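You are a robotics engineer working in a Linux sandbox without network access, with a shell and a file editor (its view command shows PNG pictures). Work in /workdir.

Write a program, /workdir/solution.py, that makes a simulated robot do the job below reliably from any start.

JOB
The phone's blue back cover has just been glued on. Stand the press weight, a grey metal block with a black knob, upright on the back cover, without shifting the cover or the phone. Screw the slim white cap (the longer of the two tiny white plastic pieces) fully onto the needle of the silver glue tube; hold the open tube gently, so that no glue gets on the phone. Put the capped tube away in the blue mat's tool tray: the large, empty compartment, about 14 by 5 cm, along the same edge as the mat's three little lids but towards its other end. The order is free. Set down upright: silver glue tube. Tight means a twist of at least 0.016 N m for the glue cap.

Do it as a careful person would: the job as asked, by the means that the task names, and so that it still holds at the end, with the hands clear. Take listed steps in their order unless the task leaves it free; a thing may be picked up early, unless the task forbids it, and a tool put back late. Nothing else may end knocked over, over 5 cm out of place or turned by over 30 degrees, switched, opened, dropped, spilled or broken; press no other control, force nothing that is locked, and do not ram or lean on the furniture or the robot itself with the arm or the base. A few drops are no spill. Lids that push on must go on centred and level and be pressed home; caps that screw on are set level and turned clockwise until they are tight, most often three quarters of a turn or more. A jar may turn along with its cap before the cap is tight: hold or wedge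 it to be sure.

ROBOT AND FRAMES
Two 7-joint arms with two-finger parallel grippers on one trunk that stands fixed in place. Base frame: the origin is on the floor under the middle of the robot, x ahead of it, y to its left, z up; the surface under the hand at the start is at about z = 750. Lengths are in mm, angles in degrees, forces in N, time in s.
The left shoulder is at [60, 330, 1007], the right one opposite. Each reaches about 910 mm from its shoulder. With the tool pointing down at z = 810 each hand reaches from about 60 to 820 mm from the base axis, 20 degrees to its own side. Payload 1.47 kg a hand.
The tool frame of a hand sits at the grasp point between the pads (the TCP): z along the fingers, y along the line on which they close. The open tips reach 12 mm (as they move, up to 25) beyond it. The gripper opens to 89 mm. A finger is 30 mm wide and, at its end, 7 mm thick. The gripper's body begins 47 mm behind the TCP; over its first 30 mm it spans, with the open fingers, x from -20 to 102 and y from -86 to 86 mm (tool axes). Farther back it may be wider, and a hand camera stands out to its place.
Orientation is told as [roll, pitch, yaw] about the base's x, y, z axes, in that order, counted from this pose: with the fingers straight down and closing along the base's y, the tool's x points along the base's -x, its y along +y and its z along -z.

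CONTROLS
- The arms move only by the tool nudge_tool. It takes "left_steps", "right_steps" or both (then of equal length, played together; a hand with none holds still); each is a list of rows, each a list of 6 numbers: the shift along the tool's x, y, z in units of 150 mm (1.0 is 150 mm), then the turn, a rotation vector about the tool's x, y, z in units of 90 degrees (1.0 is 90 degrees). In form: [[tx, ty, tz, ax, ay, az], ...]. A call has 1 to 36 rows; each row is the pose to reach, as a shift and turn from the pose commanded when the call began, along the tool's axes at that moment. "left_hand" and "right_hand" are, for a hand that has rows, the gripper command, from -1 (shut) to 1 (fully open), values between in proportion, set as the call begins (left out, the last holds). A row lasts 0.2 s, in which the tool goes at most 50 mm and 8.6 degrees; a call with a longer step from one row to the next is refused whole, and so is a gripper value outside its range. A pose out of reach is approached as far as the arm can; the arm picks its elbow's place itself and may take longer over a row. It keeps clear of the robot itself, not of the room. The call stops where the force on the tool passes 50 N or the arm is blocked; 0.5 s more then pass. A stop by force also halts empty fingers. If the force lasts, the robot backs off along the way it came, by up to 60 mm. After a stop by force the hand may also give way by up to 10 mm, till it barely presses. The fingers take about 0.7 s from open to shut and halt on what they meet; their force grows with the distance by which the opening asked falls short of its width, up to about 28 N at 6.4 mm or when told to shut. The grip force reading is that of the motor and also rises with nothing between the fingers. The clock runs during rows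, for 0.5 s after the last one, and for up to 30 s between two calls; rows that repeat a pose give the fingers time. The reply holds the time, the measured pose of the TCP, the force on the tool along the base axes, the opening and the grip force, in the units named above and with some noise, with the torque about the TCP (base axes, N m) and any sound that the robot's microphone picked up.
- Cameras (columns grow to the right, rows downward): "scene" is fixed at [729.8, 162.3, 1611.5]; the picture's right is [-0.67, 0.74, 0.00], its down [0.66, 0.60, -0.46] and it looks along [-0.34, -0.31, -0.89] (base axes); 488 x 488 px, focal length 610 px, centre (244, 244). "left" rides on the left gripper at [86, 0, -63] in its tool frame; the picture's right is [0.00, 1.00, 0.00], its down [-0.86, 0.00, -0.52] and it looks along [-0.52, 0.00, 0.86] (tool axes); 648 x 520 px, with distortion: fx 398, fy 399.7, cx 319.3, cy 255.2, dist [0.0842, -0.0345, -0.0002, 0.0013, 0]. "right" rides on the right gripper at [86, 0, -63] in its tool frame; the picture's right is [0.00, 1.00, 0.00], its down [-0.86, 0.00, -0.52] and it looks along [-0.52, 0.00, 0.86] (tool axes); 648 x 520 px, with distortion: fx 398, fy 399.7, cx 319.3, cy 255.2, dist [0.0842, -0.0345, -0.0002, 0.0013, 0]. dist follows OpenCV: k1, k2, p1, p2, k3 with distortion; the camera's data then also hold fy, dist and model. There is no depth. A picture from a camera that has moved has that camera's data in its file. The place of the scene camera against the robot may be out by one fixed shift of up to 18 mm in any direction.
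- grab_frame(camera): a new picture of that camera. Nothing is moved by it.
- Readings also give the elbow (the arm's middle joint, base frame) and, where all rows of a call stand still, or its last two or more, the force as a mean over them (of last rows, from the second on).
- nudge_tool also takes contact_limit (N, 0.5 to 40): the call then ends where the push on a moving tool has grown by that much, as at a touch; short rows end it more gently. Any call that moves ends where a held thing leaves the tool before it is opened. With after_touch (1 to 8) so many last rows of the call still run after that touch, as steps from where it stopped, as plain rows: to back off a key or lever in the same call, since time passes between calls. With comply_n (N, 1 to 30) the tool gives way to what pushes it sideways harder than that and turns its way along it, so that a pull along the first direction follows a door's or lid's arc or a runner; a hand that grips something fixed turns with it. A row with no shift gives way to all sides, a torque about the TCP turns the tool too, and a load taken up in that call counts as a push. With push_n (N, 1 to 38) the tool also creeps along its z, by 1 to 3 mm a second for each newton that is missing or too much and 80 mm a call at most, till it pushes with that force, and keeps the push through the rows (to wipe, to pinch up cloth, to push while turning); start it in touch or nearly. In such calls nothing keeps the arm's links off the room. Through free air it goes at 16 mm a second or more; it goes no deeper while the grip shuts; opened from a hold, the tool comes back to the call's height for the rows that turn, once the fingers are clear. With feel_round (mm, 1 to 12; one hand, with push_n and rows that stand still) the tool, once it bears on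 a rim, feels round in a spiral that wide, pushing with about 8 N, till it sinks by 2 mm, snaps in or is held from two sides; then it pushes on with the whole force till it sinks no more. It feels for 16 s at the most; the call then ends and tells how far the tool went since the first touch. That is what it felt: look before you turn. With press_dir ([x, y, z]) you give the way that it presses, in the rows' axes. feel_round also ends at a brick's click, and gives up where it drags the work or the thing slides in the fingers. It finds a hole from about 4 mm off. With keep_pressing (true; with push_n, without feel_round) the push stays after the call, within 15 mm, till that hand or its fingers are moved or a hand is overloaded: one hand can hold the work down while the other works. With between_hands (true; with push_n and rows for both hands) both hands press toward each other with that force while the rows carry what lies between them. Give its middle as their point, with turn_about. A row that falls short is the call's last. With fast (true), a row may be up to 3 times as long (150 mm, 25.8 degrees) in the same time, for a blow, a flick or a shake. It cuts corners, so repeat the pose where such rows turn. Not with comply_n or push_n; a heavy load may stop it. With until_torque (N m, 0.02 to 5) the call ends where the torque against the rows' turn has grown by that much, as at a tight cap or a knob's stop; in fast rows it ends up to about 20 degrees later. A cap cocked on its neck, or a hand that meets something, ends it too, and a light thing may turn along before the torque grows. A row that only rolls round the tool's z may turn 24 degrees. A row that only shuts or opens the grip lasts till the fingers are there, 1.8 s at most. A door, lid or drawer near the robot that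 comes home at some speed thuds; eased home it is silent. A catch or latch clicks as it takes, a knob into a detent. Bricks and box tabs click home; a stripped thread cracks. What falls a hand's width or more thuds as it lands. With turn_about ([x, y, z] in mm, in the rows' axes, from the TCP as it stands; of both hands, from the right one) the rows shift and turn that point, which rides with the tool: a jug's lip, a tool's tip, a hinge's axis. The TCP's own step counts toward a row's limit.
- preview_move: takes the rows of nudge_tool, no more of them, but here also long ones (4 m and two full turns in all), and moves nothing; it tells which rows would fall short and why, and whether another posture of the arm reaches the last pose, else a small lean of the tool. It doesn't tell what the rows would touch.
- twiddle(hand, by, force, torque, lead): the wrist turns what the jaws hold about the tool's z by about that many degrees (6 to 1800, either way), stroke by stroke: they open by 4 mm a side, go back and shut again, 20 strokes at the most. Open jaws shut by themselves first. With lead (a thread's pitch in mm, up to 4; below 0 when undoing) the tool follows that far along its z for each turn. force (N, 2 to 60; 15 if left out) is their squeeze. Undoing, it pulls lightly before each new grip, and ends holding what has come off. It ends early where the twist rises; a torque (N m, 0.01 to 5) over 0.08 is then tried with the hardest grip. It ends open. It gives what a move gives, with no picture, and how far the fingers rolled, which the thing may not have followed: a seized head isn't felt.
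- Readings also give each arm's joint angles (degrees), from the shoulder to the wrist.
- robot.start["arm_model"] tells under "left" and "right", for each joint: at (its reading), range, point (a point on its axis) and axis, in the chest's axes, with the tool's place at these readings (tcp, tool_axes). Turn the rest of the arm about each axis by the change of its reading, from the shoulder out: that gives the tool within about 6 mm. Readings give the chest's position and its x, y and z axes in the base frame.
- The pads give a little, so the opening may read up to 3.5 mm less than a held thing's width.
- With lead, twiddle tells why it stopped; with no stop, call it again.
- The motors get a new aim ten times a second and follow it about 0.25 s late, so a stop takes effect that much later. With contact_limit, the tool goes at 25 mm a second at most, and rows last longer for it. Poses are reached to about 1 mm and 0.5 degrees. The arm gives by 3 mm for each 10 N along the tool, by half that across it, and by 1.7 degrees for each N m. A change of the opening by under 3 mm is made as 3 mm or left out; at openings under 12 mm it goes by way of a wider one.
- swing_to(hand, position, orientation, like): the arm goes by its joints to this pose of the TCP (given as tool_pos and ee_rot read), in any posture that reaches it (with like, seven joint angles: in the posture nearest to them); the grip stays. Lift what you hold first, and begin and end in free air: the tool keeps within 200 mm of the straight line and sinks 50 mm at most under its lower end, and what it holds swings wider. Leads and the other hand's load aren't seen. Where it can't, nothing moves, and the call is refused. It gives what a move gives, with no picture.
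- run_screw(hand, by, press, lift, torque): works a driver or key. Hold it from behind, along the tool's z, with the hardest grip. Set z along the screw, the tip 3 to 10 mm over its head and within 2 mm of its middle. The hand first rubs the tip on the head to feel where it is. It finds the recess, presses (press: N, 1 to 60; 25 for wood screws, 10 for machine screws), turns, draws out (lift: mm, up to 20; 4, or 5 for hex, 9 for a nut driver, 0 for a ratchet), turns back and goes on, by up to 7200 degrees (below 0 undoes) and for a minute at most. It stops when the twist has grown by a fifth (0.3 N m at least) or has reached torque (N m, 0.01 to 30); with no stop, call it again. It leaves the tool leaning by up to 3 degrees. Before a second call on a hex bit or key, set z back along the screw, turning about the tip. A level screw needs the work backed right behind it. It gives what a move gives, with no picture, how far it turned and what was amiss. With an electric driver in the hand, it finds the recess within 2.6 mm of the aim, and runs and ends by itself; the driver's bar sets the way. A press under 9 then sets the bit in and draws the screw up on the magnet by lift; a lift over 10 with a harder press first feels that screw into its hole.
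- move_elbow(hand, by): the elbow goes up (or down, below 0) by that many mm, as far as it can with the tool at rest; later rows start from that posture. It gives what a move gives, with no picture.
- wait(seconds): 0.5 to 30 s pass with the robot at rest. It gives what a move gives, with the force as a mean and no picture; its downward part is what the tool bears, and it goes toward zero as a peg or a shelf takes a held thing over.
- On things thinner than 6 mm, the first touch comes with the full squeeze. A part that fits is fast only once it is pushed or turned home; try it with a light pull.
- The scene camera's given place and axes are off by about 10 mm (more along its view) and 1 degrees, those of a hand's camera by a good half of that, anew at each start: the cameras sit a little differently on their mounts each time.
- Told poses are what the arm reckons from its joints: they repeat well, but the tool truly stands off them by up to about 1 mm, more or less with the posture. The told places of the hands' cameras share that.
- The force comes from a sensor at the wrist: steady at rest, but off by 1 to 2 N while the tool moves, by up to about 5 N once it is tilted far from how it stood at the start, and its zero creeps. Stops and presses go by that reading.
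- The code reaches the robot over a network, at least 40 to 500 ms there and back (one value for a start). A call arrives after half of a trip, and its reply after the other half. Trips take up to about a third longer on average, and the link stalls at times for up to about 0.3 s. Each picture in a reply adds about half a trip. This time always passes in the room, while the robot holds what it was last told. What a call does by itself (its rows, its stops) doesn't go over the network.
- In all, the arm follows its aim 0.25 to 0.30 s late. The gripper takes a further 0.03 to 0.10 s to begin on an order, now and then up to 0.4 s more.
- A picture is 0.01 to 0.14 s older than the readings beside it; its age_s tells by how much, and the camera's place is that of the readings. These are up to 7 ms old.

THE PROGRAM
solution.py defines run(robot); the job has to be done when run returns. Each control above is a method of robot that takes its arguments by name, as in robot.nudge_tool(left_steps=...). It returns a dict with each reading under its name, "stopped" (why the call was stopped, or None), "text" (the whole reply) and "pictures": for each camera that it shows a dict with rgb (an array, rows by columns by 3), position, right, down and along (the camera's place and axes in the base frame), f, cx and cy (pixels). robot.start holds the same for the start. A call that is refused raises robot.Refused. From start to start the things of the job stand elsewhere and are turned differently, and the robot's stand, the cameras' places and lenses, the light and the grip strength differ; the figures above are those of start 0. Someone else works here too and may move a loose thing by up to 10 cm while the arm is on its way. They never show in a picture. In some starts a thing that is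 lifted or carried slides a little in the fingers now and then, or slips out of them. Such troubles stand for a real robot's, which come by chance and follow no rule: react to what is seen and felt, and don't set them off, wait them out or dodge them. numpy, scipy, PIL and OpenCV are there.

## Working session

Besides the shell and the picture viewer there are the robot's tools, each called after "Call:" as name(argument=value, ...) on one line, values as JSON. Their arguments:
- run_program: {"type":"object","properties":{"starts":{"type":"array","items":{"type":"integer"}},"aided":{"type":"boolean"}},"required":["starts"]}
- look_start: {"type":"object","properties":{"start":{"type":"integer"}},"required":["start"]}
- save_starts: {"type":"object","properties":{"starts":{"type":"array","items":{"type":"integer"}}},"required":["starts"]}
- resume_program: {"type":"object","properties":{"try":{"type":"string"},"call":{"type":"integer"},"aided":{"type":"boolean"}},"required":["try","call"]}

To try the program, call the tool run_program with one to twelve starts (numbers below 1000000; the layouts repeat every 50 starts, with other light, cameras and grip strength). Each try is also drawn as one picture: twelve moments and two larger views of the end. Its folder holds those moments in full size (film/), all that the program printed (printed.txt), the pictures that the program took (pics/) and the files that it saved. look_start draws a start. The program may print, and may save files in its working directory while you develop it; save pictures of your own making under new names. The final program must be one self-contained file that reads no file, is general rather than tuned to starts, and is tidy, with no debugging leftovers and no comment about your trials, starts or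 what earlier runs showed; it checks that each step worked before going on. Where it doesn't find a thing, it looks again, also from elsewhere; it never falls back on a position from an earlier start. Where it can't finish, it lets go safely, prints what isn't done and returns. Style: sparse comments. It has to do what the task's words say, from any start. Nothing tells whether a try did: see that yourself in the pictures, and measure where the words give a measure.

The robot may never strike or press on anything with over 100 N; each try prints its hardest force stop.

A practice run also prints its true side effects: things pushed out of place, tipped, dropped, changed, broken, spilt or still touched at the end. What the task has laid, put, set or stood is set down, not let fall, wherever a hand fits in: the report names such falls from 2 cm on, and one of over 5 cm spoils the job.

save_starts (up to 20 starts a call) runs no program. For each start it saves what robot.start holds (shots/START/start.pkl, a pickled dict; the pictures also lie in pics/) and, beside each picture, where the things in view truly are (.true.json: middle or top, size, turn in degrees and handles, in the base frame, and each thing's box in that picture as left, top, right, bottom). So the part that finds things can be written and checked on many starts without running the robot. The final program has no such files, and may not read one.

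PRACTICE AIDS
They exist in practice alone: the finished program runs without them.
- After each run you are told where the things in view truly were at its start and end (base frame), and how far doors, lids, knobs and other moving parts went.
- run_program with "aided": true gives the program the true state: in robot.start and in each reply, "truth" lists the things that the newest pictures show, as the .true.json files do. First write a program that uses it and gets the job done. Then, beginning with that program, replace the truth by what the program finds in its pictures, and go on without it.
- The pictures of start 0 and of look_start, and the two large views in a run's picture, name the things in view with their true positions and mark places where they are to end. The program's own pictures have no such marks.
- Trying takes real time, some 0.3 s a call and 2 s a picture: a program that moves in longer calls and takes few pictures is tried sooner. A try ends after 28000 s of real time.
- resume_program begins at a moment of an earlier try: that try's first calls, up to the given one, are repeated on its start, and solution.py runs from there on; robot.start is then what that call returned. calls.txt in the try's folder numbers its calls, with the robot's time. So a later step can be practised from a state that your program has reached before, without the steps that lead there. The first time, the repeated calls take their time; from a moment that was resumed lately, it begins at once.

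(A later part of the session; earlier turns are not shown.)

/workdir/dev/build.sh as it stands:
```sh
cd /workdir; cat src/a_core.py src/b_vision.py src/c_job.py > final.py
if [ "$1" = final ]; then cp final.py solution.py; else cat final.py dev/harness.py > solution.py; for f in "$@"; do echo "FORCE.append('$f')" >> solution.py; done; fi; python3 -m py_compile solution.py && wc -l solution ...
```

```bash
cd /workdir; bash dev/build.sh; cat dev/harness.py | head -150; cat dev/sm.py
```

```text
1021 solution.py


import pickle,time,traceback
DEV=dict(truth={},views=[],log=open('log.txt','w'),clock=0,job=None)
KEEP=('press weight','phone back cover','glue tube','glue cap','mat tool tray')
def say(*a): print('%.0f'%DEV['clock'],*a,file=DEV['log'],flush=True)
def brief(n):
    t=DEV['truth'].get(n); return '%s y%d t%d'%([int(v) for v in t['centre']],t['yaw'],t['tilt']) if t else '-'
class Spy:
    def __init__(s,r): s.r=r; s.start=r.start; s.Refused=r.Refused; s.keep(r.start)
    def keep(s,rep):
        for t in rep.get('truth',[]): DEV['truth'][t['name']]=t
        DEV['clock']=rep.get('clock',DEV['clock'])
        for l in rep.get('text','').split('\n'):
            if any(w in l for w in('sound','heard','microphone','out of reach','fall short')): say('   !!',l[:200])
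        return rep
    def __getattr__(s,n):
        def f(**k):
            try: return s.keep(getattr(s.r,n)(**k))
            except s.Refused as e: say('   REFUSED',n,str(e)[:200]); raise
        return f
def state(h): return '%s %s h%.0f l%.0f w%.1f g%.1f F%s j6 %.0f'%(h.side[0],h.place.round(1),h.heading,h.lean,h.width,h.squeeze,h.reading('ft_force'),h.reading('joint angles')[5])
def keepview(v,**m):
    v.meta=dict(m,truth={k:dict(DEV['truth'][k]) for k in KEEP if k in DEV['truth']}); v.index=len(DEV['views']); DEV['views'].append(v); return v
_look=Hand.look
Hand.look=lambda self: keepview(_look(self),side=self.side,place=self.place,axes=self.axes,width=self.width)
_fit=fit
def fit(view,name,near,reach,*a):
    s=_fit(view,name,near,reach,*a); err=''
    key={'weight':'press weight','cover':'phone back cover','tube':'glue tube','nozzle':'glue tube','cap':'glue cap','mouth':'glue cap'}.get(name.split()[-1])
    if key in DEV['truth']: err='err %s | %s'%((s.place-DEV['truth'][key]['centre'])[:2].round(1),brief(key))
    say('     fit v%s'%getattr(view,'index','-'),name,'r%d'%reach,s.place.round(1),'a%.0f'%s.angle,'sc %.2f'%s.score,err); return s
def wrapm(cls,n,show):
    f=getattr(cls,n)
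    def g(self,*a,**k):
        r=f(self,*a,**k); show(self,r,a,k); return r
    g.__name__=n; setattr(cls,n,g)
wrapm(Hand,'feel',lambda h,r,a,k: say('  feel',r,state(h)))
wrapm(Hand,'grip',lambda h,r,a,k: say('  grip %.1f'%a[0],state(h)))
wrapm(Hand,'roll',lambda h,r,a,k: k and say('  roll %.0f'%a[0],bool(r),state(h),'turned %.0f'%DEV['job'].turned))
wrapm(Hand,'release_cap',lambda h,r,a,k: None)
wrapm(Hand,'travel',lambda h,r,a,k: say('  travel',h.side[0],h.place.round(),'h%.0f l%.0f'%(h.heading,h.lean),h.reading('joint angles').round()))
wrapm(Hand,'calibrate',lambda h,r,a,k: say('  mount',(h.mount[0]-CAMERA_PLACE).round(1)))
wrapm(Job,'reach_tube',lambda h,r,a,k: say('  PINCH',r[0]))
_held=held_tube
def held_tube(*a):
    r=_held(*a); say('  tilt',np.round(r,1),brief('glue tube')); return r
_attempt=Job.attempt
def attempt(self,step):
    DEV['job']=self; say('STEP',step.__name__); _attempt(self,step)
Job.attempt=attempt
_ti=Trouble.__init__
Trouble.__init__=lambda self,m: (_ti(self,m),say('  TROUBLE',m))[0]
FORCE=[]
_grip=Hand.grip
def grip(self,width,*a):
    if width==55 and 'front' in FORCE: FORCE.remove('front'); self.move(self.place+5*direction(self.heading+180)); say('  FORCED front')
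    elif width==55 and 'back' in FORCE: FORCE.remove('back'); self.move(self.place+18*direction(self.heading),step=6); say('  FORCED back')
    return _grip(self,width,*a)
Hand.grip=grip
_move=Hand.move
RNG=np.random.default_rng()
def move(self,place,*a,**k):
    J=DEV['job']
    tag=next((f for f in FORCE[:1] if f.startswith(('drop','tip'))),None)
    if tag and J and J.tight and self.holds and self.width<12 and gap(place,J.tray.place)<1:
        if tag=='tip':
            FORCE.remove(tag); _move(self,self.place-17*UP); self.grip(14); _move(self,self.place+30*direction(J.tube.angle+90+180*(direction(J.tube.angle+90)@direction(J.mat.angle)<0)),step=10); self.grip(40); raise Trouble('tipped')
        FORCE.remove(tag); part=float(tag[4:] or RNG.uniform(0.05,1))
        _move(self,self.place+part*(place-self.place),self.heading+part*(a[0]-self.heading),RNG.uniform(-5,5),**k); self.grip(40); say('  FORCED drop',round(part,2)); raise Trouble('forced')
    return _move(self,place,*a,**k)
Hand.move=move
_shift=Job.shift_tube
_stand=Job.stand_tube
def stand_tube(self):
    tag=next((f for f in FORCE[:1] if f.startswith('lay')),None)
    if not tag: return _stand(self)
    FORCE.remove(tag); al,ac,an=map(float,tag[3:].split('_')); h=self.right; st,turn,lean=self.pinch_tube()
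    a=self.mat.angle+an; g=place_on(self.mat,al,ac)+st*direction(a)+(fingers_below(lean)+1.5)*UP; o=g+30*UP
    l2=max(lean,12)*(ac>100); g=g+(fingers_below(l2 or lean)-fingers_below(lean))*UP; w=self.work_spot+o[2]*UP-753*UP+40*direction(self.mat.angle+180)
    h.follow(h.path((at_height(h.place,o[2]),None,None),(w,None,None),(w,a+turn,None),(o,None,l2 or None),step=20)); h.feel(g,1.5,2); h.grip(h.width+10); h.rise(); say('  FORCED',tag); self.tube=None
Job.stand_tube=stand_tube
_follow=Hand.follow
def follow(self,poses,*a):
    J=DEV['job']
    for tag,ok in (('cap',self.side=='left' and 6<self.width<11),('weight',18<self.width<28)):
        if tag in FORCE and self.holds and ok and len(poses)>10:
            FORCE.remove(tag); n=int(RNG.uniform(0.1,0.95 if tag=='cap' else 0.55)*len(poses)); _follow(self,poses[:n]); say('  FORCED',tag,state(self)); self.grip(self.width+25); raise Trouble('forced')
    return _follow(self,poses,*a)
Hand.follow=follow
_bend=Job.clear_bend
def clear_bend(self,w,goal):
    n=len(DEV['views']); c=_bend(self,w,goal); say('  BEND',(c-w.place).round(),len(DEV['views'])-n)
    if len(DEV['views'])>n:
        v=DEV['views'][-1]; im=v.rgb.copy(); px=lambda p:tuple(int(x) for x in v.project(at_height(p,750)))
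        for p in loose_things(v,w.place): cv2.circle(im,px(p),0,(255,0,0),1)
        cv2.polylines(im,[np.array([px(w.place),px(c),px(goal)])],False,(255,0,255),2); cv2.imwrite('way%d.png'%n,im[...,::-1])
    return c
Job.clear_bend=clear_bend
wrapm(Job,'carry_path',lambda j,r,a,k: say('  CARRY',len(r),'bend miss %.0f'%min(gap(p,a[2]) for p,_ in r),'turn %.0f'%wrap(bearing(r[-1][1][:,1])-bearing(r[0][1][:,1]))))
_wanted=Job.wanted
Job.wanted=lambda self: [s for s in _wanted(self) if 'short' not in FORCE or s.__name__ in('survey','place_weight') or (s.__name__ in('find_tube','stand_tube') and not self.weighted)]
_run=run
def run(robot):
    global TRIES
    TRIES+=2*len(FORCE)
    try: _run(Spy(robot))
    except Exception: say(traceback.format_exc()); raise
    finally:
        say('END',*[brief(n) for n in KEEP[:4]])
        pickle.dump(dict(views=[{k:x for k,x in v.__dict__.items() if k!='features'} for v in DEV['views']],calls=[]),open('data.pkl','wb'))
import sys,glob,re
for d in sorted(glob.glob(f'/workdir/runs/{sys.argv[1]}_start*'),key=lambda s:int(s.split('start')[-1])):
    L=open(d+'/log.txt').read().split('\n'); out=[]; step=''; z=[]
    for l in L:
        p=l.split()
        if len(p)<2: continue
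        if p[1]=='STEP': step=p[2]; out.append(step[:5] if step not in('survey','check') else '')
        elif p[1] in('TROUBLE','PINCH','REFUSED','FORCED','!!'): out.append('<%s %s>'%(p[0],' '.join(p[2:])[:60]))
        elif p[1]=='tilt': out.append('t(%s|%s)'%(re.search(r'\[\s*(\S+)',l).group(1),p[-1]))
        elif p[1]=='roll' and p[3]=='True': out.append('R%s'%p[-1])
        elif p[1]=='feel' and step=='stow' and p[2]=='True': out.append('z%s'%re.search(r'(\S+)\s*\]',l).group(1))
        elif p[1]=='fit' and step=='find_tube' and 'lying open' in l and 'r110' in l: out.append('{%s}'%l.split('| ')[-1])
        elif p[1]=='END': out.append('\n    '+l)
        elif 'Traceback' in l: out.append('CRASH')
    res=[]
    for o in out:
        k=re.sub(r'^<\d+ ','<',o)
        if o and not (o[0]=='<' and 'was refused' in o) and k not in [re.sub(r'^<\d+ ','<',r) for r in res[-3:] if r[0] in '<f']: res.append(o)
    t=' '.join(res); print(d.split('start')[-1]+':',t if len(t)<1700 else t[:1500]+' ... '+t[-170:])
```

Call:
run_program(starts=[201,205,212,216,222,231], aided=true)

```text
start 201: the program ran to its end; ended at 313 s after 183 calls; force stops 0; side effects: none; picture: runs/073_start201/film.png
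truly, at the start (base frame, mm): press weight middle [719.0, -90.0, 776.0], turned 113.0 degrees; phone back cover middle [484.0, 75.0, 762.0], turned -90.0 degrees; glue tube middle [501.0, -62.0, 766.0], turned 171.0 degrees; mat tool tray top [622.0, -87.0, 753.0], turned -90.0 degrees; screwdriver swivel cap middle [455.0, -236.0, 759.0], turned to 0.0 degrees (shut 0.0, open 360.0); precision screwdriver middle [520.0, -247.0, 757.0], turned 81.0 degrees; glue cap middle [483.0, 189.0, 757.0], turned -175.0 degrees; paste jar lid middle [423.0, 350.0, 769.0], turned -90.0 degrees; stained wipe middle [458.0, 321.0, 754.0], its own corners [[463.0, 289.0, 750.0], [457.0, 282.0, 751.0], [450.0, 289.0, 752.0], [450.0, 298.0, 753.0]], 31% lying open; solder paste jar middle [423.0, 350.0, 760.0], turned -90.0 degrees; opened phone middle [484.0, 75.0, 757.0], turned -83.0 degrees; holder thumb screw middle [546.0, 332.0, 772.0], turned to 0.0 degrees (shut 0.0, open 360.0); sensor ribbon middle [462.0, 32.0, 762.0]; holder backstop middle [546.0, 332.0, 760.0], slid to 0.0 (shut 0.0, open 20.0); dispensing tip middle [593.0, 201.0, 756.0], turned -144.0 degrees; metal opening pick middle [585.0, 155.0, 755.0], turned -90.0 degrees
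truly, at the end (base frame, mm): press weight middle [483.0, 76.0, 788.0], turned 92.0 degrees; phone back cover middle [484.0, 75.0, 762.0], turned -90.0 degrees; glue tube middle [622.0, -87.0, 806.0], turned 90.0 degrees; mat tool tray top [623.0, -87.0, 753.0], turned -90.0 degrees; paste jar lid middle [423.0, 350.0, 769.0], turned -90.0 degrees; solder paste jar middle [423.0, 350.0, 760.0], turned -90.0 degrees; stained wipe middle [458.0, 321.0, 754.0], its own corners [[463.0, 289.0, 750.0], [457.0, 282.0, 751.0], [450.0, 289.0, 752.0], [450.0, 298.0, 753.0]], 31% lying open; charger switch middle [506.0, -499.0, 769.0], slid to 0.0 (shut 0.0, open 10.0); battery charger middle [533.0, -447.0, 758.0], turned -90.0 degrees; screwdriver swivel cap middle [455.0, -236.0, 759.0], turned to 0.0 degrees (shut 0.0, open 360.0); precision screwdriver middle [520.0, -247.0, 757.0], turned 81.0 degrees; circuit board holder middle [589.0, 325.0, 760.0], turned -102.0 degrees; temperature dial middle [427.0, 634.0, 801.0], turned to 0.0 degrees (shut 0.0, open 240.0); glue stripper motor middle [651.0, 416.0, 774.0], turned 22.0 degrees; spare battery middle [650.0, -445.0, 752.0], turned -87.0 degrees; stripper rod middle [678.0, 349.0, 773.0], turned to 0.0 degrees (shut 0.0, open 360.0)
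truly, parts that move: screwdriver swivel cap turns from 0 (shut) to 360 (open) degrees: 0 at the start, 0 to 0 on the way, 0 at the end; holder thumb screw turns from 0 (shut) to 360 (open) degrees: 0 at the start, 0 to 0 on the way, 0 at the end; holder backstop slides from 0 (shut) to 20 (open) mm: 0 at the start, 0 to 0 on the way, 0 at the end; sprung holder jaw slides from 0 (shut) to 24 (open) mm: -0 at the start, -0 to -0 on the way, -0 at the end; stripper switch slides from 0 (shut) to 8 (open) mm: 0 at the start, 0 to 0 on the way, 0 at the end; temperature dial turns from 0 (shut) to 240 (open) degrees: 0 at the start, 0 to 0 on the way, 0 at the end; charger switch slides from 0 (shut) to 10 (open) mm: 0 at the start, 0 to 0 on the way, 0 at the end; right mat lid turns from 0 (shut) to 150 (open) degrees: -0 at the start, -0 to -0 on the way, -0 at the end

start 205: the program ran to its end; ended at 521 s after 299 calls; force stops 0; side effects: none; picture: runs/073_start205/film.png
truly, at the start (base frame, mm): press weight middle [719.0, -141.0, 776.0], turned -109.0 degrees; phone back cover middle [484.0, -25.0, 762.0], turned -90.0 degrees; glue tube middle [501.0, -162.0, 766.0], turned 171.0 degrees; mat tool tray top [622.0, -187.0, 753.0], turned -90.0 degrees; precision screwdriver middle [520.0, -347.0, 757.0], turned 81.0 degrees; screwdriver swivel cap middle [455.0, -336.0, 759.0], turned to 0.0 degrees (shut 0.0, open 360.0); glue cap middle [483.0, 89.0, 757.0], turned -175.0 degrees; paste jar lid middle [423.0, 250.0, 769.0], turned -90.0 degrees; stained wipe middle [458.0, 221.0, 754.0], its own corners [[463.0, 189.0, 750.0], [457.0, 182.0, 751.0], [450.0, 189.0, 752.0], [450.0, 198.0, 753.0]], 31% lying open; holder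 thumb screw middle [546.0, 232.0, 772.0], turned to 0.0 degrees (shut 0.0, open 360.0); solder paste jar middle [423.0, 250.0, 760.0], turned -90.0 degrees; holder backstop middle [546.0, 232.0, 760.0], slid to 0.0 (shut 0.0, open 20.0); dispensing tip middle [593.0, 101.0, 756.0], turned -144.0 degrees; opened phone middle [484.0, -25.0, 757.0], turned -83.0 degrees; metal opening pick middle [585.0, 55.0, 755.0], turned -90.0 degrees; sprung holder jaw middle [592.0, 222.0, 762.0], slid to -0.0 (shut 0.0, open 24.0)
truly, at the end (base frame, mm): press weight middle [482.0, -22.0, 788.0], turned -84.0 degrees; phone back cover middle [483.0, -25.0, 762.0], turned -90.0 degrees; glue tube middle [621.0, -186.0, 806.0], turned -89.0 degrees; mat tool tray top [623.0, -187.0, 753.0], turned -90.0 degrees; screwdriver swivel cap middle [455.0, -336.0, 759.0], turned to 0.0 degrees (shut 0.0, open 360.0); temperature dial middle [427.0, 534.0, 801.0], turned to 0.0 degrees (shut 0.0, open 240.0); paste jar lid middle [423.0, 250.0, 769.0], turned -90.0 degrees; precision screwdriver middle [520.0, -347.0, 757.0], turned 81.0 degrees; solder paste jar middle [423.0, 250.0, 760.0], turned -90.0 degrees; stained wipe middle [458.0, 221.0, 754.0], its own corners [[463.0, 189.0, 750.0], [457.0, 182.0, 751.0], [450.0, 189.0, 752.0], [450.0, 198.0, 753.0]], 31% lying open; battery charger middle [533.0, -547.0, 758.0], turned -90.0 degrees; glue cap middle [621.0, -186.0, 850.0], turned 1.0 degrees; orange wire middle [348.0, 501.0, 695.0]; charger switch middle [506.0, -599.0, 769.0], slid to 0.0 (shut 0.0, open 10.0); heating plate middle [520.0, 600.0, 775.0], turned -90.0 degrees; glue stripper motor middle [651.0, 316.0, 774.0], turned 22.0 degrees
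truly, parts that move: screwdriver swivel cap turns from 0 (shut) to 360 (open) degrees: 0 at the start, 0 to 0 on the way, 0 at the end; holder thumb screw turns from 0 (shut) to 360 (open) degrees: 0 at the start, 0 to 0 on the way, 0 at the end; holder backstop slides from 0 (shut) to 20 (open) mm: 0 at the start, 0 to 0 on the way, 0 at the end; sprung holder jaw slides from 0 (shut) to 24 (open) mm: -0 at the start, -0 to -0 on the way, -0 at the end; temperature dial turns from 0 (shut) to 240 (open) degrees: 0 at the start, 0 to 0 on the way, 0 at the end; stripper switch slides from 0 (shut) to 8 (open) mm: 0 at the start, 0 to 0 on the way, 0 at the end; charger switch slides from 0 (shut) to 10 (open) mm: 0 at the start, 0 to 0 on the way, 0 at the end; right mat lid turns from 0 (shut) to 150 (open) degrees: -0 at the start, -0 to -0 on the way, -0 at the end
stand_tube: the right hand lost what it held
stow: the right hand lost what it held
stand_tube: the standing capped tube is not where it was looked for

start 212: the program ran to its end; ended at 365 s after 196 calls; force stops 0; side effects: none; picture: runs/073_start212/film.png
truly, at the start (base frame, mm): press weight middle [669.0, -31.0, 776.0], turned -91.0 degrees; phone back cover middle [434.0, -25.0, 762.0], turned -90.0 degrees; glue tube middle [451.0, -162.0, 766.0], turned 171.0 degrees; mat tool tray top [572.0, -187.0, 753.0], turned -90.0 degrees; precision screwdriver middle [470.0, -347.0, 757.0], turned 81.0 degrees; screwdriver swivel cap middle [405.0, -336.0, 759.0], turned to 0.0 degrees (shut 0.0, open 360.0); steel parts dish middle [685.0, -335.0, 758.0], turned -90.0 degrees; glue cap middle [433.0, 89.0, 757.0], turned -175.0 degrees; paste jar lid middle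 [373.0, 250.0, 769.0], turned -90.0 degrees; stained wipe middle [408.0, 221.0, 754.0], its own corners [[413.0, 189.0, 750.0], [407.0, 182.0, 751.0], [400.0, 189.0, 752.0], [400.0, 198.0, 753.0]], 31% lying open; solder paste jar middle [373.0, 250.0, 760.0], turned -90.0 degrees; holder thumb screw middle [496.0, 232.0, 772.0], turned to 0.0 degrees (shut 0.0, open 360.0); silicone repair mat middle [460.0, -81.0, 754.0], turned -90.0 degrees; board brush middle [760.0, -222.0, 753.0], turned -59.0 degrees; holder backstop middle [496.0, 232.0, 760.0], slid to 0.0 (shut 0.0, open 20.0); opened phone middle [434.0, -25.0, 757.0], turned -83.0 degrees
truly, at the end (base frame, mm): press weight middle [435.0, -23.0, 788.0], turned -88.0 degrees; phone back cover middle [434.0, -25.0, 762.0], turned -90.0 degrees; glue tube middle [573.0, -185.0, 806.0], turned 89.0 degrees; mat tool tray top [573.0, -187.0, 753.0], turned -90.0 degrees; screwdriver swivel cap middle [405.0, -336.0, 759.0], turned to 0.0 degrees (shut 0.0, open 360.0); precision screwdriver middle [470.0, -347.0, 757.0], turned 81.0 degrees; paste jar lid middle [373.0, 250.0, 769.0], turned -90.0 degrees; solder paste jar middle [373.0, 250.0, 760.0], turned -90.0 degrees; stained wipe middle [408.0, 221.0, 754.0], its own corners [[413.0, 189.0, 750.0], [407.0, 182.0, 751.0], [400.0, 189.0, 752.0], [400.0, 198.0, 753.0]], 31% lying open; glue cap middle [573.0, -185.0, 850.0], turned 178.0 degrees; battery charger middle [483.0, -547.0, 758.0], turned -90.0 degrees; glue stripper motor middle [601.0, 316.0, 774.0], turned 22.0 degrees; sprung holder jaw middle [542.0, 222.0, 762.0], slid to -0.0 (shut 0.0, open 24.0); charger switch middle [456.0, -599.0, 769.0], slid to 0.0 (shut 0.0, open 10.0);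 circuit board holder middle [539.0, 225.0, 760.0], turned -102.0 degrees; holder side jaw middle [593.0, 225.0, 762.0], slid to 0.0 (shut 0.0, open 16.0)
truly, parts that move: screwdriver swivel cap turns from 0 (shut) to 360 (open) degrees: 0 at the start, 0 to 0 on the way, 0 at the end; holder thumb screw turns from 0 (shut) to 360 (open) degrees: 0 at the start, 0 to 0 on the way, 0 at the end; holder backstop slides from 0 (shut) to 20 (open) mm: 0 at the start, 0 to 0 on the way, 0 at the end; stripper switch slides from 0 (shut) to 8 (open) mm: 0 at the start, 0 to 0 on the way, 0 at the end; sprung holder jaw slides from 0 (shut) to 24 (open) mm: -0 at the start, -0 to -0 on the way, -0 at the end; right mat lid turns from 0 (shut) to 150 (open) degrees: -0 at the start, -0 to -0 on the way, -0 at the end; middle mat lid turns from 0 (shut) to 150 (open) degrees: -0 at the start, -0 to -0 on the way, -0 at the end; left mat lid turns from 0 (shut) to 150 (open) degrees: -0 at the start, -0 to -0 on the way, -0 at the end
stand_tube: the lying open tube is not where it was looked for

start 216: the program ran to its end; ended at 343 s after 181 calls; force stops 0; side effects: none; picture: runs/073_start216/film.png
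truly, at the start (base frame, mm): press weight middle [719.0, 19.0, 776.0], turned -100.0 degrees; phone back cover middle [484.0, 25.0, 762.0], turned -90.0 degrees; glue tube middle [501.0, -112.0, 766.0], turned 171.0 degrees; mat tool tray top [622.0, -137.0, 753.0], turned -90.0 degrees; screwdriver swivel cap middle [455.0, -286.0, 759.0], turned to 0.0 degrees (shut 0.0, open 360.0); precision screwdriver middle [520.0, -297.0, 757.0], turned 81.0 degrees; sensor ribbon middle [462.0, -18.0, 762.0]; silicone repair mat middle [510.0, -31.0, 754.0], turned -90.0 degrees; paste jar lid middle [423.0, 300.0, 769.0], turned -90.0 degrees; glue cap middle [483.0, 139.0, 757.0], turned -175.0 degrees; opened phone middle [484.0, 25.0, 757.0], turned -83.0 degrees; stained wipe middle [458.0, 271.0, 754.0], its own corners [[463.0, 239.0, 750.0], [457.0, 232.0, 751.0], [450.0, 239.0, 752.0], [450.0, 248.0, 753.0]], 31% lying open; solder paste jar middle [423.0, 300.0, 760.0], turned -90.0 degrees; holder thumb screw middle [546.0, 282.0, 772.0], turned to 0.0 degrees (shut 0.0, open 360.0); holder backstop middle [546.0, 282.0, 760.0], slid to 0.0 (shut 0.0, open 20.0); plastic pry card middle [634.0, 3.0, 753.0], turned -90.0 degrees
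truly, at the end (base frame, mm): press weight middle [483.0, 26.0, 788.0], turned -86.0 degrees; phone back cover middle [484.0, 25.0, 762.0], turned -90.0 degrees; glue tube middle [621.0, -135.0, 806.0], turned -91.0 degrees; paste jar lid middle [423.0, 300.0, 769.0], turned -90.0 degrees; solder paste jar middle [423.0, 300.0, 760.0], turned -90.0 degrees; screwdriver swivel cap middle [455.0, -286.0, 759.0], turned to 0.0 degrees (shut 0.0, open 360.0); stained wipe middle [458.0, 271.0, 754.0], its own corners [[463.0, 239.0, 750.0], [457.0, 232.0, 751.0], [450.0, 239.0, 752.0], [450.0, 248.0, 753.0]], 31% lying open; precision screwdriver middle [520.0, -297.0, 757.0], turned 81.0 degrees; battery charger middle [533.0, -497.0, 758.0], turned -90.0 degrees; charger switch middle [506.0, -549.0, 769.0], slid to 0.0 (shut 0.0, open 10.0); sprung holder jaw middle [592.0, 272.0, 762.0], slid to -0.0 (shut 0.0, open 24.0); circuit board holder middle [589.0, 275.0, 760.0], turned -102.0 degrees; glue stripper motor middle [651.0, 366.0, 774.0], turned 22.0 degrees; holder side jaw middle [643.0, 275.0, 762.0], slid to 0.0 (shut 0.0, open 16.0); glue cap middle [621.0, -135.0, 850.0], turned 0.0 degrees; stripper rod middle [678.0, 299.0, 773.0], turned to 0.0 degrees (shut 0.0, open 360.0)
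truly, parts that move: screwdriver swivel cap turns from 0 (shut) to 360 (open) degrees: 0 at the start, 0 to 0 on the way, 0 at the end; holder thumb screw turns from 0 (shut) to 360 (open) degrees: 0 at the start, 0 to 0 on the way, 0 at the end; holder backstop slides from 0 (shut) to 20 (open) mm: 0 at the start, 0 to 0 on the way, 0 at the end; stripper switch slides from 0 (shut) to 8 (open) mm: 0 at the start, 0 to 0 on the way, 0 at the end; sprung holder jaw slides from 0 (shut) to 24 (open) mm: -0 at the start, -0 to -0 on the way, -0 at the end; right mat lid turns from 0 (shut) to 150 (open) degrees: -0 at the start, -0 to -0 on the way, -0 at the end; middle mat lid turns from 0 (shut) to 150 (open) degrees: -0 at the start, -0 to -0 on the way, -0 at the end; left mat lid turns from 0 (shut) to 150 (open) degrees: -0 at the start, -0 to -0 on the way, -0 at the end

start 222: the program ran to its end; ended at 302 s after 178 calls; force stops 0; side effects: none; picture: runs/073_start222/film.png
truly, at the start (base frame, mm): press weight middle [802.0, -123.0, 776.0], turned -180.0 degrees; phone back cover middle [534.0, -25.0, 762.0], turned -90.0 degrees; glue tube middle [551.0, -162.0, 766.0], turned 171.0 degrees; mat tool tray top [672.0, -187.0, 753.0], turned -90.0 degrees; paste jar lid middle [473.0, 250.0, 769.0], turned -90.0 degrees; glue cap middle [533.0, 89.0, 757.0], turned -175.0 degrees; stained wipe middle [508.0, 221.0, 754.0], its own corners [[513.0, 189.0, 750.0], [507.0, 182.0, 751.0], [500.0, 189.0, 752.0], [500.0, 198.0, 753.0]], 31% lying open; solder paste jar middle [473.0, 250.0, 760.0], turned -90.0 degrees; holder thumb screw middle [596.0, 232.0, 772.0], turned to 0.0 degrees (shut 0.0, open 360.0); holder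 backstop middle [596.0, 232.0, 760.0], slid to 0.0 (shut 0.0, open 20.0); sprung holder jaw middle [642.0, 222.0, 762.0], slid to -0.0 (shut 0.0, open 24.0); dispensing tip middle [643.0, 101.0, 756.0], turned -144.0 degrees; opened phone middle [534.0, -25.0, 757.0], turned -83.0 degrees; metal opening pick middle [635.0, 55.0, 755.0], turned -90.0 degrees; circuit board holder middle [639.0, 225.0, 760.0], turned -102.0 degrees; sensor ribbon middle [512.0, -68.0, 762.0]
truly, at the end (base frame, mm): press weight middle [534.0, -25.0, 788.0], turned 96.0 degrees; phone back cover middle [534.0, -25.0, 762.0], turned -90.0 degrees; glue tube middle [672.0, -186.0, 806.0], turned 91.0 degrees; mat tool tray top [673.0, -187.0, 753.0], turned -90.0 degrees; screwdriver swivel cap middle [505.0, -336.0, 759.0], turned to 0.0 degrees (shut 0.0, open 360.0); paste jar lid middle [473.0, 250.0, 769.0], turned -90.0 degrees; solder paste jar middle [473.0, 250.0, 760.0], turned -90.0 degrees; precision screwdriver middle [570.0, -347.0, 757.0], turned 81.0 degrees; stained wipe middle [508.0, 221.0, 754.0], its own corners [[513.0, 189.0, 750.0], [507.0, 182.0, 751.0], [500.0, 189.0, 752.0], [500.0, 198.0, 753.0]], 31% lying open; battery charger middle [583.0, -547.0, 758.0], turned -90.0 degrees; stripper switch middle [688.0, 349.0, 801.0], slid to 0.0 (shut 0.0, open 8.0); charger switch middle [556.0, -599.0, 769.0], slid to 0.0 (shut 0.0, open 10.0); glue cap middle [672.0, -186.0, 850.0], turned -179.0 degrees; sprung holder jaw middle [642.0, 222.0, 762.0], slid to -0.0 (shut 0.0, open 24.0); circuit board holder middle [639.0, 225.0, 760.0], turned -102.0 degrees; glue stripper motor middle [701.0, 316.0, 774.0], turned 22.0 degrees
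truly, parts that move: holder thumb screw turns from 0 (shut) to 360 (open) degrees: 0 at the start, 0 to 0 on the way, 0 at the end; holder backstop slides from 0 (shut) to 20 (open) mm: 0 at the start, 0 to 0 on the way, 0 at the end; sprung holder jaw slides from 0 (shut) to 24 (open) mm: -0 at the start, -0 to -0 on the way, -0 at the end; screwdriver swivel cap turns from 0 (shut) to 360 (open) degrees: 0 at the start, 0 to 0 on the way, 0 at the end; stripper switch slides from 0 (shut) to 8 (open) mm: 0 at the start, 0 to 0 on the way, 0 at the end; right mat lid turns from 0 (shut) to 150 (open) degrees: -0 at the start, -0 to -0 on the way, -0 at the end; middle mat lid turns from 0 (shut) to 150 (open) degrees: -0 at the start, -0 to -0 on the way, -0 at the end; left mat lid turns from 0 (shut) to 150 (open) degrees: -0 at the start, -0 to -0 on the way, -0 at the end

start 231: the program ran to its end; ended at 339 s after 203 calls; force stops 0; side effects: none; picture: runs/073_start231/film.png
truly, at the start (base frame, mm): press weight middle [869.0, 41.0, 776.0], turned 7.0 degrees; phone back cover middle [484.0, 25.0, 762.0], turned -90.0 degrees; glue tube middle [501.0, -112.0, 766.0], turned 171.0 degrees; mat tool tray top [622.0, -137.0, 753.0], turned -90.0 degrees; glue cap middle [483.0, 139.0, 757.0], turned -175.0 degrees; paste jar lid middle [423.0, 300.0, 769.0], turned -90.0 degrees; stained wipe middle [458.0, 271.0, 754.0], its own corners [[463.0, 239.0, 750.0], [457.0, 232.0, 751.0], [450.0, 239.0, 752.0], [450.0, 248.0, 753.0]], 31% lying open; solder paste jar middle [423.0, 300.0, 760.0], turned -90.0 degrees; holder thumb screw middle [546.0, 282.0, 772.0], turned to 0.0 degrees (shut 0.0, open 360.0); opened phone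 middle [484.0, 25.0, 757.0], turned -83.0 degrees; holder backstop middle [546.0, 282.0, 760.0], slid to 0.0 (shut 0.0, open 20.0); dispensing tip middle [593.0, 151.0, 756.0], turned -144.0 degrees; metal opening pick middle [585.0, 105.0, 755.0], turned -90.0 degrees; sensor ribbon middle [462.0, -18.0, 762.0]; sprung holder jaw middle [592.0, 272.0, 762.0], slid to -0.0 (shut 0.0, open 24.0); left mat lid middle [635.0, 158.0, 759.0], turned to -0.0 degrees (shut 0.0, open 150.0)
truly, at the end (base frame, mm): press weight middle [482.0, 27.0, 788.0], turned 96.0 degrees; phone back cover middle [484.0, 25.0, 762.0], turned -90.0 degrees; glue tube middle [623.0, -136.0, 806.0], turned 90.0 degrees; paste jar lid middle [423.0, 300.0, 769.0], turned -90.0 degrees; screwdriver swivel cap middle [455.0, -286.0, 759.0], turned to 0.0 degrees (shut 0.0, open 360.0); stained wipe middle [458.0, 271.0, 754.0], its own corners [[463.0, 239.0, 750.0], [457.0, 232.0, 751.0], [450.0, 239.0, 752.0], [450.0, 248.0, 753.0]], 31% lying open; precision screwdriver middle [520.0, -297.0, 757.0], turned 81.0 degrees; purple wire middle [356.0, 421.0, 713.0]; battery charger middle [533.0, -497.0, 758.0], turned -90.0 degrees; charger switch middle [506.0, -549.0, 769.0], slid to 0.0 (shut 0.0, open 10.0); circuit board holder middle [589.0, 275.0, 760.0], turned -102.0 degrees; glue stripper motor middle [651.0, 366.0, 774.0], turned 22.0 degrees; orange wire middle [348.0, 551.0, 695.0]; glue cap middle [623.0, -136.0, 850.0], turned -177.0 degrees; stripper rod middle [678.0, 299.0, 773.0], turned to 0.0 degrees (shut 0.0, open 360.0); spare battery middle [650.0, -495.0, 752.0], turned -87.0 degrees
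truly, parts that move: holder thumb screw turns from 0 (shut) to 360 (open) degrees: 0 at the start, 0 to 0 on the way, 0 at the end; holder backstop slides from 0 (shut) to 20 (open) mm: 0 at the start, 0 to 0 on the way, 0 at the end; sprung holder jaw slides from 0 (shut) to 24 (open) mm: -0 at the start, -0 to -0 on the way, -0 at the end; left mat lid turns from 0 (shut) to 150 (open) degrees: -0 at the start, -0 to -0 on the way, -0 at the end; temperature dial turns from 0 (shut) to 240 (open) degrees: 0 at the start, 0 to 0 on the way, 0 at the end; stripper switch slides from 0 (shut) to 8 (open) mm: 0 at the start, 0 to 0 on the way, 0 at the end; screwdriver swivel cap turns from 0 (shut) to 360 (open) degrees: 0 at the start, 0 to 0 on the way, 0 at the end; right mat lid turns from 0 (shut) to 150 (open) degrees: -0 at the start, -0 to -0 on the way, -0 at the end
stand_tube: the right hand lost what it held
```

```bash
cd /workdir; python3 dev/sm.py 073; grep -n -E "STEP|grip|TROUBLE|PINCH|!!" runs/073_start205/log.txt | cut -c1-170 | head -120
```

```text
201: find_ {[501, -62, 766] y171 t90} stand <47 (20, 0, -12)> t(0.2|t0) cap_t tight R360 place stow z873.8 
    313 END [483, 76, 788] y92 t1 [484, 75, 762] y-90 t1 [622, -87, 806] y90 t0 [622, -87, 850] y-179 t0
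205: find_ {[501, -162, 766] y171 t90} stand <44 (20, 0, -12)> <53 the right hand lost what it held> find_ {[488, -169, 766] y-179 t90} stand <73 (20, 0, -12)> t(-0.6|t1) cap_t tight R359 place stow <296 the right hand lost what it held> find_ {[619, -149, 768] y152 t94} stand <317 (10, 0, 5)> find_ {[487, -180, 766] y-179 t90} stand <354 (20, 0, -12)> t(0.6|t1) <380 the standing capped tube is not where it was looked for> find_ {[492, -283, 762] y-177 t78} stand <403 (10, 0, 5)> find_ {[489, -179, 761] y1 t79} stand <445 (20, 0, -12)> t(-15.4|t16) t(0.6|t1) stow z872.7 
    521 END [482, -22, 788] y-84 t1 [483, -25, 762] y-90 t1 [621, -186, 806] y-89 t0 [621, -186, 850] y1 t0
212: find_ {[451, -162, 766] y171 t90} stand <48 (20, 0, -12)> <48 the lying open tube is not where it was looked for> find_ {[352, -160, 766] y179 t90} stand <70 (20, 0, -12)> t(-1.|t0) cap_t tight R360 place stow z872.9 
    365 END [435, -23, 788] y-88 t1 [434, -25, 762] y-90 t1 [573, -185, 806] y89 t0 [573, -185, 850] y178 t0
216: find_ {[501, -112, 766] y171 t90} stand <48 (20, 0, -12)> t(-1.4|t1) cap_t tight R360 place stow z873.5 
    343 END [483, 26, 788] y-86 t1 [484, 25, 762] y-90 t1 [621, -135, 806] y-91 t0 [621, -135, 850] y0 t0
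222: find_ {[551, -162, 766] y171 t90} stand <42 (20, 0, -12)> t(-0.2|t0) cap_t tight R360 place stow z872.5 
    302 END [534, -25, 788] y96 t1 [534, -25, 762] y-90 t1 [672, -186, 806] y91 t0 [672, -186, 850] y-179 t0
231: find_ {[501, -112, 766] y171 t90} stand <42 (20, 0, -12)> <54 the right hand lost what it held> find_ {[488, -115, 766] y-179 t90} stand <74 (20, 0, -12)> t(0.2|t1) cap_t tight R360 place stow z873.4 
    338 END [482, 27, 788] y96 t1 [484, 25, 762] y-90 t1 [623, -136, 806] y90 t0 [623, -136, 850] y-177 t0
1:0 STEP survey
13:28 STEP find_tube
24:36 STEP stand_tube
26:44   PINCH (20, 0, -12)
30:49   grip 29.7 r [ 504.9 -142.4  780.9] h81 l-12 w31.6 g4.0 F[0.  0.1 0.6] j6 47
31:53   TROUBLE the right hand lost what it held
32:54   grip 46.8 r [ 489.8 -177.2  820.5] h90 l23 w46.8 g0.1 F[ 0.7 -0.1 -0.1] j6 36
33:56 STEP find_tube
44:65 STEP stand_tube
46:73   PINCH (20, 0, -12)
50:78   grip 29.7 r [ 488.5 -149.9  781.7] h91 l-12 w31.6 g5.9 F[0.2 0.3 0.6] j6 42
53:92   grip 55.0 r [ 489.8 -243.9  825.3] h90 l79 w55.2 g0.1 F[ 1.  -0.2 -1. ] j6 83
57:98 STEP cap_tube
68:122   grip 0.0 l [481.1 102.2 781.9] h-85 l45 w8.0 g28.0 F[ 2.2 -3.2 -0.1] j6 55
76:145   grip 13.0 l [ 465.  -228.1  863.8] h-180 l-48 w13.2 g0.0 F[ 1.  -1.6 -1.4] j6 28
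77:147   grip 26.0 l [ 465.  -228.1  863.8] h-180 l-48 w26.4 g0.0 F[ 1.1 -1.5 -1.5] j6 28
81:156 STEP tighten
86:170   grip 0.0 r [ 491.5 -229.2  872.6] h168 l-0 w8.8 g28.0 F[0.6 0.1 0.5] j6 47
88:179   grip 13.0 r [ 491.7 -229.1  872. ] h-12 l0 w12.8 g0.1 F[0.3 0.2 0.5] j6 47
89:180   grip 26.0 r [ 491.7 -229.1  872. ] h-12 l0 w25.6 g0.0 F[0.4 0.2 0.3] j6 47
90:184   grip 88.8 r [ 491.1 -229.3  919.7] h-12 l0 w88.4 g0.1 F[0.4 0.2 0.5] j6 55
94:196   grip 0.0 r [ 492.8 -230.9  873.1] h168 l0 w8.8 g28.0 F[0.4 0.3 0.4] j6 47
96:205   grip 13.0 r [ 492.4 -230.8  871.4] h-12 l-0 w12.8 g0.1 F[0.2 0.3 0.4] j6 47
97:206   grip 26.0 r [ 492.4 -230.8  871.5] h-12 l-0 w25.6 g0.1 F[0.2 0.4 0.3] j6 47
98:210   grip 88.8 r [ 493.  -229.6  920. ] h-12 l-0 w88.4 g0.1 F[0.2 0.2 0.3] j6 55
102:221   grip 0.0 r [ 494.  -230.6  873. ] h168 l0 w8.8 g27.5 F[0.3 0.1 0.4] j6 47
104:231   grip 13.0 r [ 495.2 -229.9  871.2] h-29 l-0 w12.8 g0.1 F[0.2 0.1 0.5] j6 46
105:232   grip 26.0 r [ 495.2 -229.9  871.2] h-29 l-0 w25.6 g0.1 F[0.3 0.1 0.4] j6 46
106:232 STEP place_weight
123:257   grip 0.0 r [ 715.2 -142.4  811.3] h16 l15 w23.2 g27.4 F[ 0.7 -0.8  3.1] j6 34
125:275   grip 50.0 r [480.2 -25.  822.5] h42 l15 w49.6 g0.0 F[0.6 0.  0.7] j6 20
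129:280 STEP stow
134:292   grip 0.0 r [ 495.6 -228.3  873.4] h168 l0 w8.4 g28.0 F[0.6 0.4 0.6] j6 47
135:296   TROUBLE the right hand lost what it held
136:298   grip 18.0 r [ 598.3 -194.2  891.4] h109 l1 w18.0 g0.1 F[0.1 0.3 1. ] j6 56
137:300 STEP find_tube
148:309 STEP stand_tube
150:317   PINCH (10, 0, 5)
154:323   grip 28.9 r [ 622.2 -140.7  783.8] h62 l5 w32.4 g8.4 F[-1.   1.4  3.8] j6 41
156:335   grip 50.0 r [ 489.3 -171.1  782.6] h90 l5 w50.4 g0.1 F[0.3 0.6 0.9] j6 31
157:335 STEP find_tube
168:346 STEP stand_tube
170:354   PINCH (20, 0, -12)
174:359   grip 27.9 r [ 487.5 -162.4  781.6] h91 l-12 w31.6 g10.5 F[-0.4  0.5  3.4] j6 42
177:374   grip 55.0 r [ 489.6 -251.1  824.2] h90 l79 w55.2 g0.0 F[ 0.7  0.5 -0.2] j6 86
181:380   TROUBLE the standing capped tube is not where it was looked for
182:382   grip 73.2 r [ 510.8 -328.1  839. ] h103 l75 w73.2 g0.1 F[1.  0.9 0. ] j6 95
183:384 STEP find_tube
194:394 STEP stand_tube
196:403   PINCH (10, 0, 5)
200:408   grip 28.9 r [ 493.9 -291.9  780.6] h-88 l5 w32.4 g8.3 F[0.3 0.7 0.9] j6 32
202:426   grip 50.4 r [ 489.3 -170.2  779.9] h90 l5 w50.4 g0.1 F[0.2 0.4 1. ] j6 30
203:426 STEP find_tube
214:437 STEP stand_tube
216:445   PINCH (20, 0, -12)
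220:450   grip 27.9 r [ 488.7 -162.   781.7] h92 l-12 w31.6 g10.0 F[0.1 0.6 1.3] j6 41
224:468   grip 55.0 r [ 489.6 -251.8  828.2] h90 l62 w54.8 g0.0 F[0.8 0.7 0.3] j6 72
228:473 STEP stow
233:488   grip 0.0 r [ 489.4 -236.2  872.8] h167 l-0 w8.8 g27.6 F[0.1 0.6 1.2] j6 46
235:503   grip 13.0 r [ 621.6 -186.4  872.7] h78 l-0 w12.8 g0.0 F[0.1 0.3 0.8] j6 57
236:504   grip 26.0 r [ 621.6 -186.4  872.7] h78 l-0 w25.6 g0.1 F[0.1 0.3 0.7] j6 57
237:504 STEP check
```

```bash
cd /workdir; for s in 201 212 216 222 231; do echo $s; grep -E "grip 2[0-9]\.[0-9] r .*l-12|lost" runs/073_start$s/log.txt | cut -c1-170; done; grep -h -A1 -E "grip 2[0-9]\.[0-9] r .*l-12" runs/06[0-9]_start*/log.txt runs/07[0-2]_start*/log.txt | grep -B1 lost | cut -c1-150 | head -40
```

```text
201
52   grip 29.7 r [504.  -42.8 781.4] h81 l-12 w32.0 g6.1 F[0.  0.3 0.3] j6 53
212
76   grip 29.7 r [ 351.8 -140.4  781.6] h89 l-12 w31.7 g5.3 F[-0.1  0.1 -0.1] j6 38
216
53   grip 29.7 r [503.8 -91.9 781.1] h81 l-12 w31.9 g4.0 F[-0.3 -0.1  0.3] j6 49
222
47   grip 29.7 r [ 554.2 -141.3  781.6] h81 l-12 w31.6 g5.4 F[-0.6  0.2  1. ] j6 50
231
47   grip 29.7 r [504.6 -91.3 781. ] h81 l-12 w31.6 g3.2 F[-0.6  0.3  0.7] j6 49
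49   grip 28.8 r [504.6 -91.4 781.1] h81 l-12 w31.6 g4.2 F[-0.3 -0.1  0.3] j6 49
54   TROUBLE the right hand lost what it held
79   grip 29.7 r [488.8 -94.  782.1] h91 l-12 w31.6 g3.6 F[-0.4 -0.1  0. ] j6 46
56   grip 29.7 r [453.8 -41.4 781.3] h81 l-12 w31.6 g5.3 F[0.7 0.  0.1] j6 50
59   TROUBLE the right hand lost what it held
--
50   grip 29.7 r [ 554.4 -141.   781.6] h81 l-12 w31.6 g5.5 F[-0.1 -0.7  0.6] j6 50
53   TROUBLE the right hand lost what it held
--
52   grip 29.7 r [ 503.8 -142.3  780.7] h81 l-12 w32.0 g4.3 F[0.1 0.3 0.3] j6 47
55   TROUBLE the right hand lost what it held
--
51   grip 29.7 r [503.7 -91.7 780.9] h81 l-12 w31.6 g4.8 F[ 0.1 -0.9  1. ] j6 49
55   TROUBLE the right hand lost what it held
--
80   grip 29.7 r [490.2 -93.2 782.2] h91 l-12 w31.6 g5.2 F[ 0.  -0.7  0.6] j6 47
83   TROUBLE the right hand lost what it held
--
47   grip 29.7 r [554.2 -41.9 781.5] h81 l-12 w31.6 g5.5 F[ 0.   0.2 -0.4] j6 57
50   TROUBLE the right hand lost what it held
```

View /workdir/runs/073_start205/film.png

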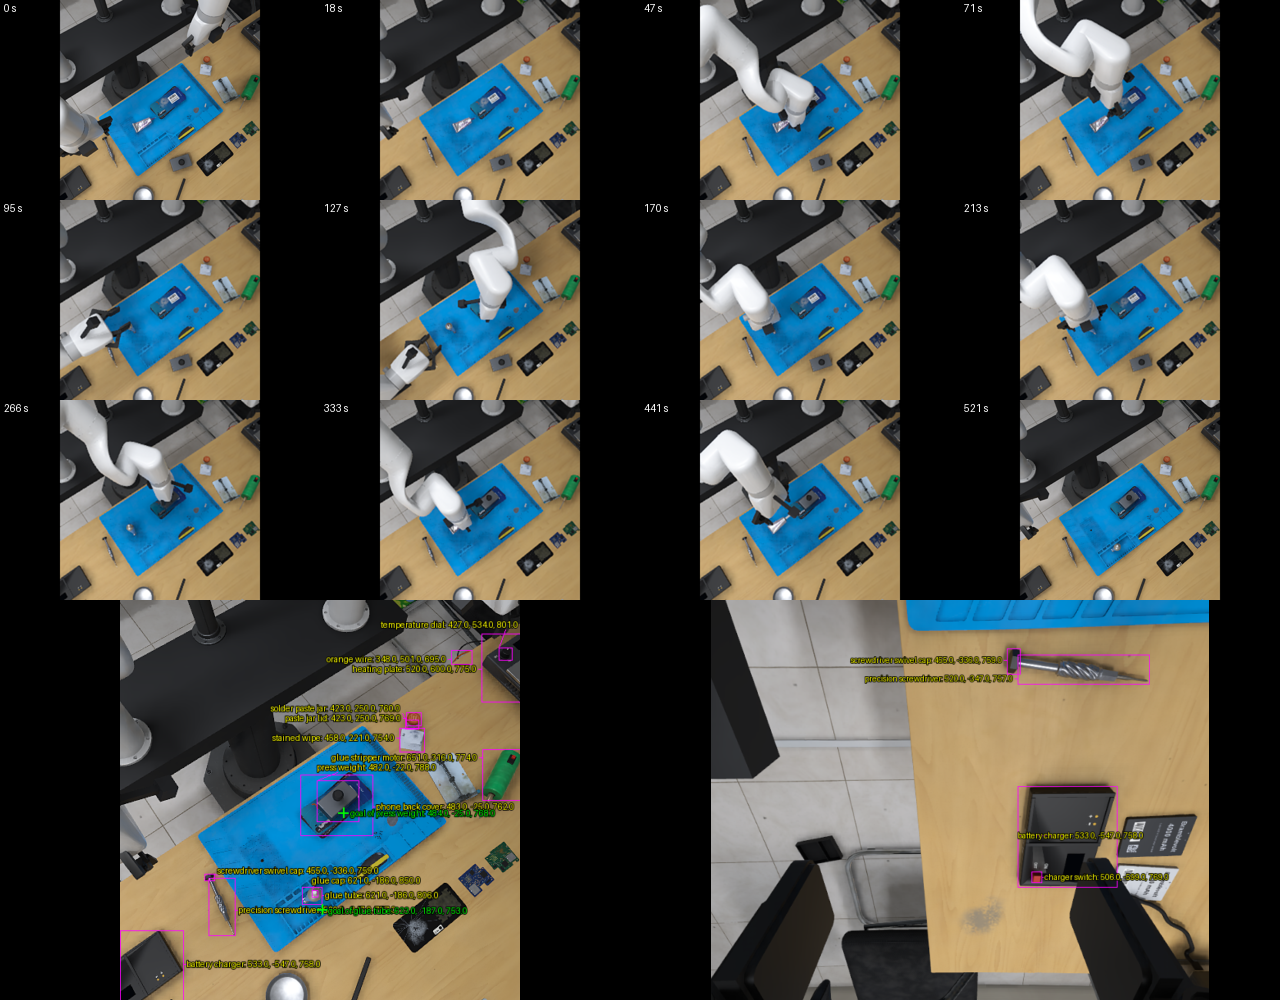

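```bash
cd /workdir; bash dev/build.sh drop tip
```

```text
1023 solution.py
```

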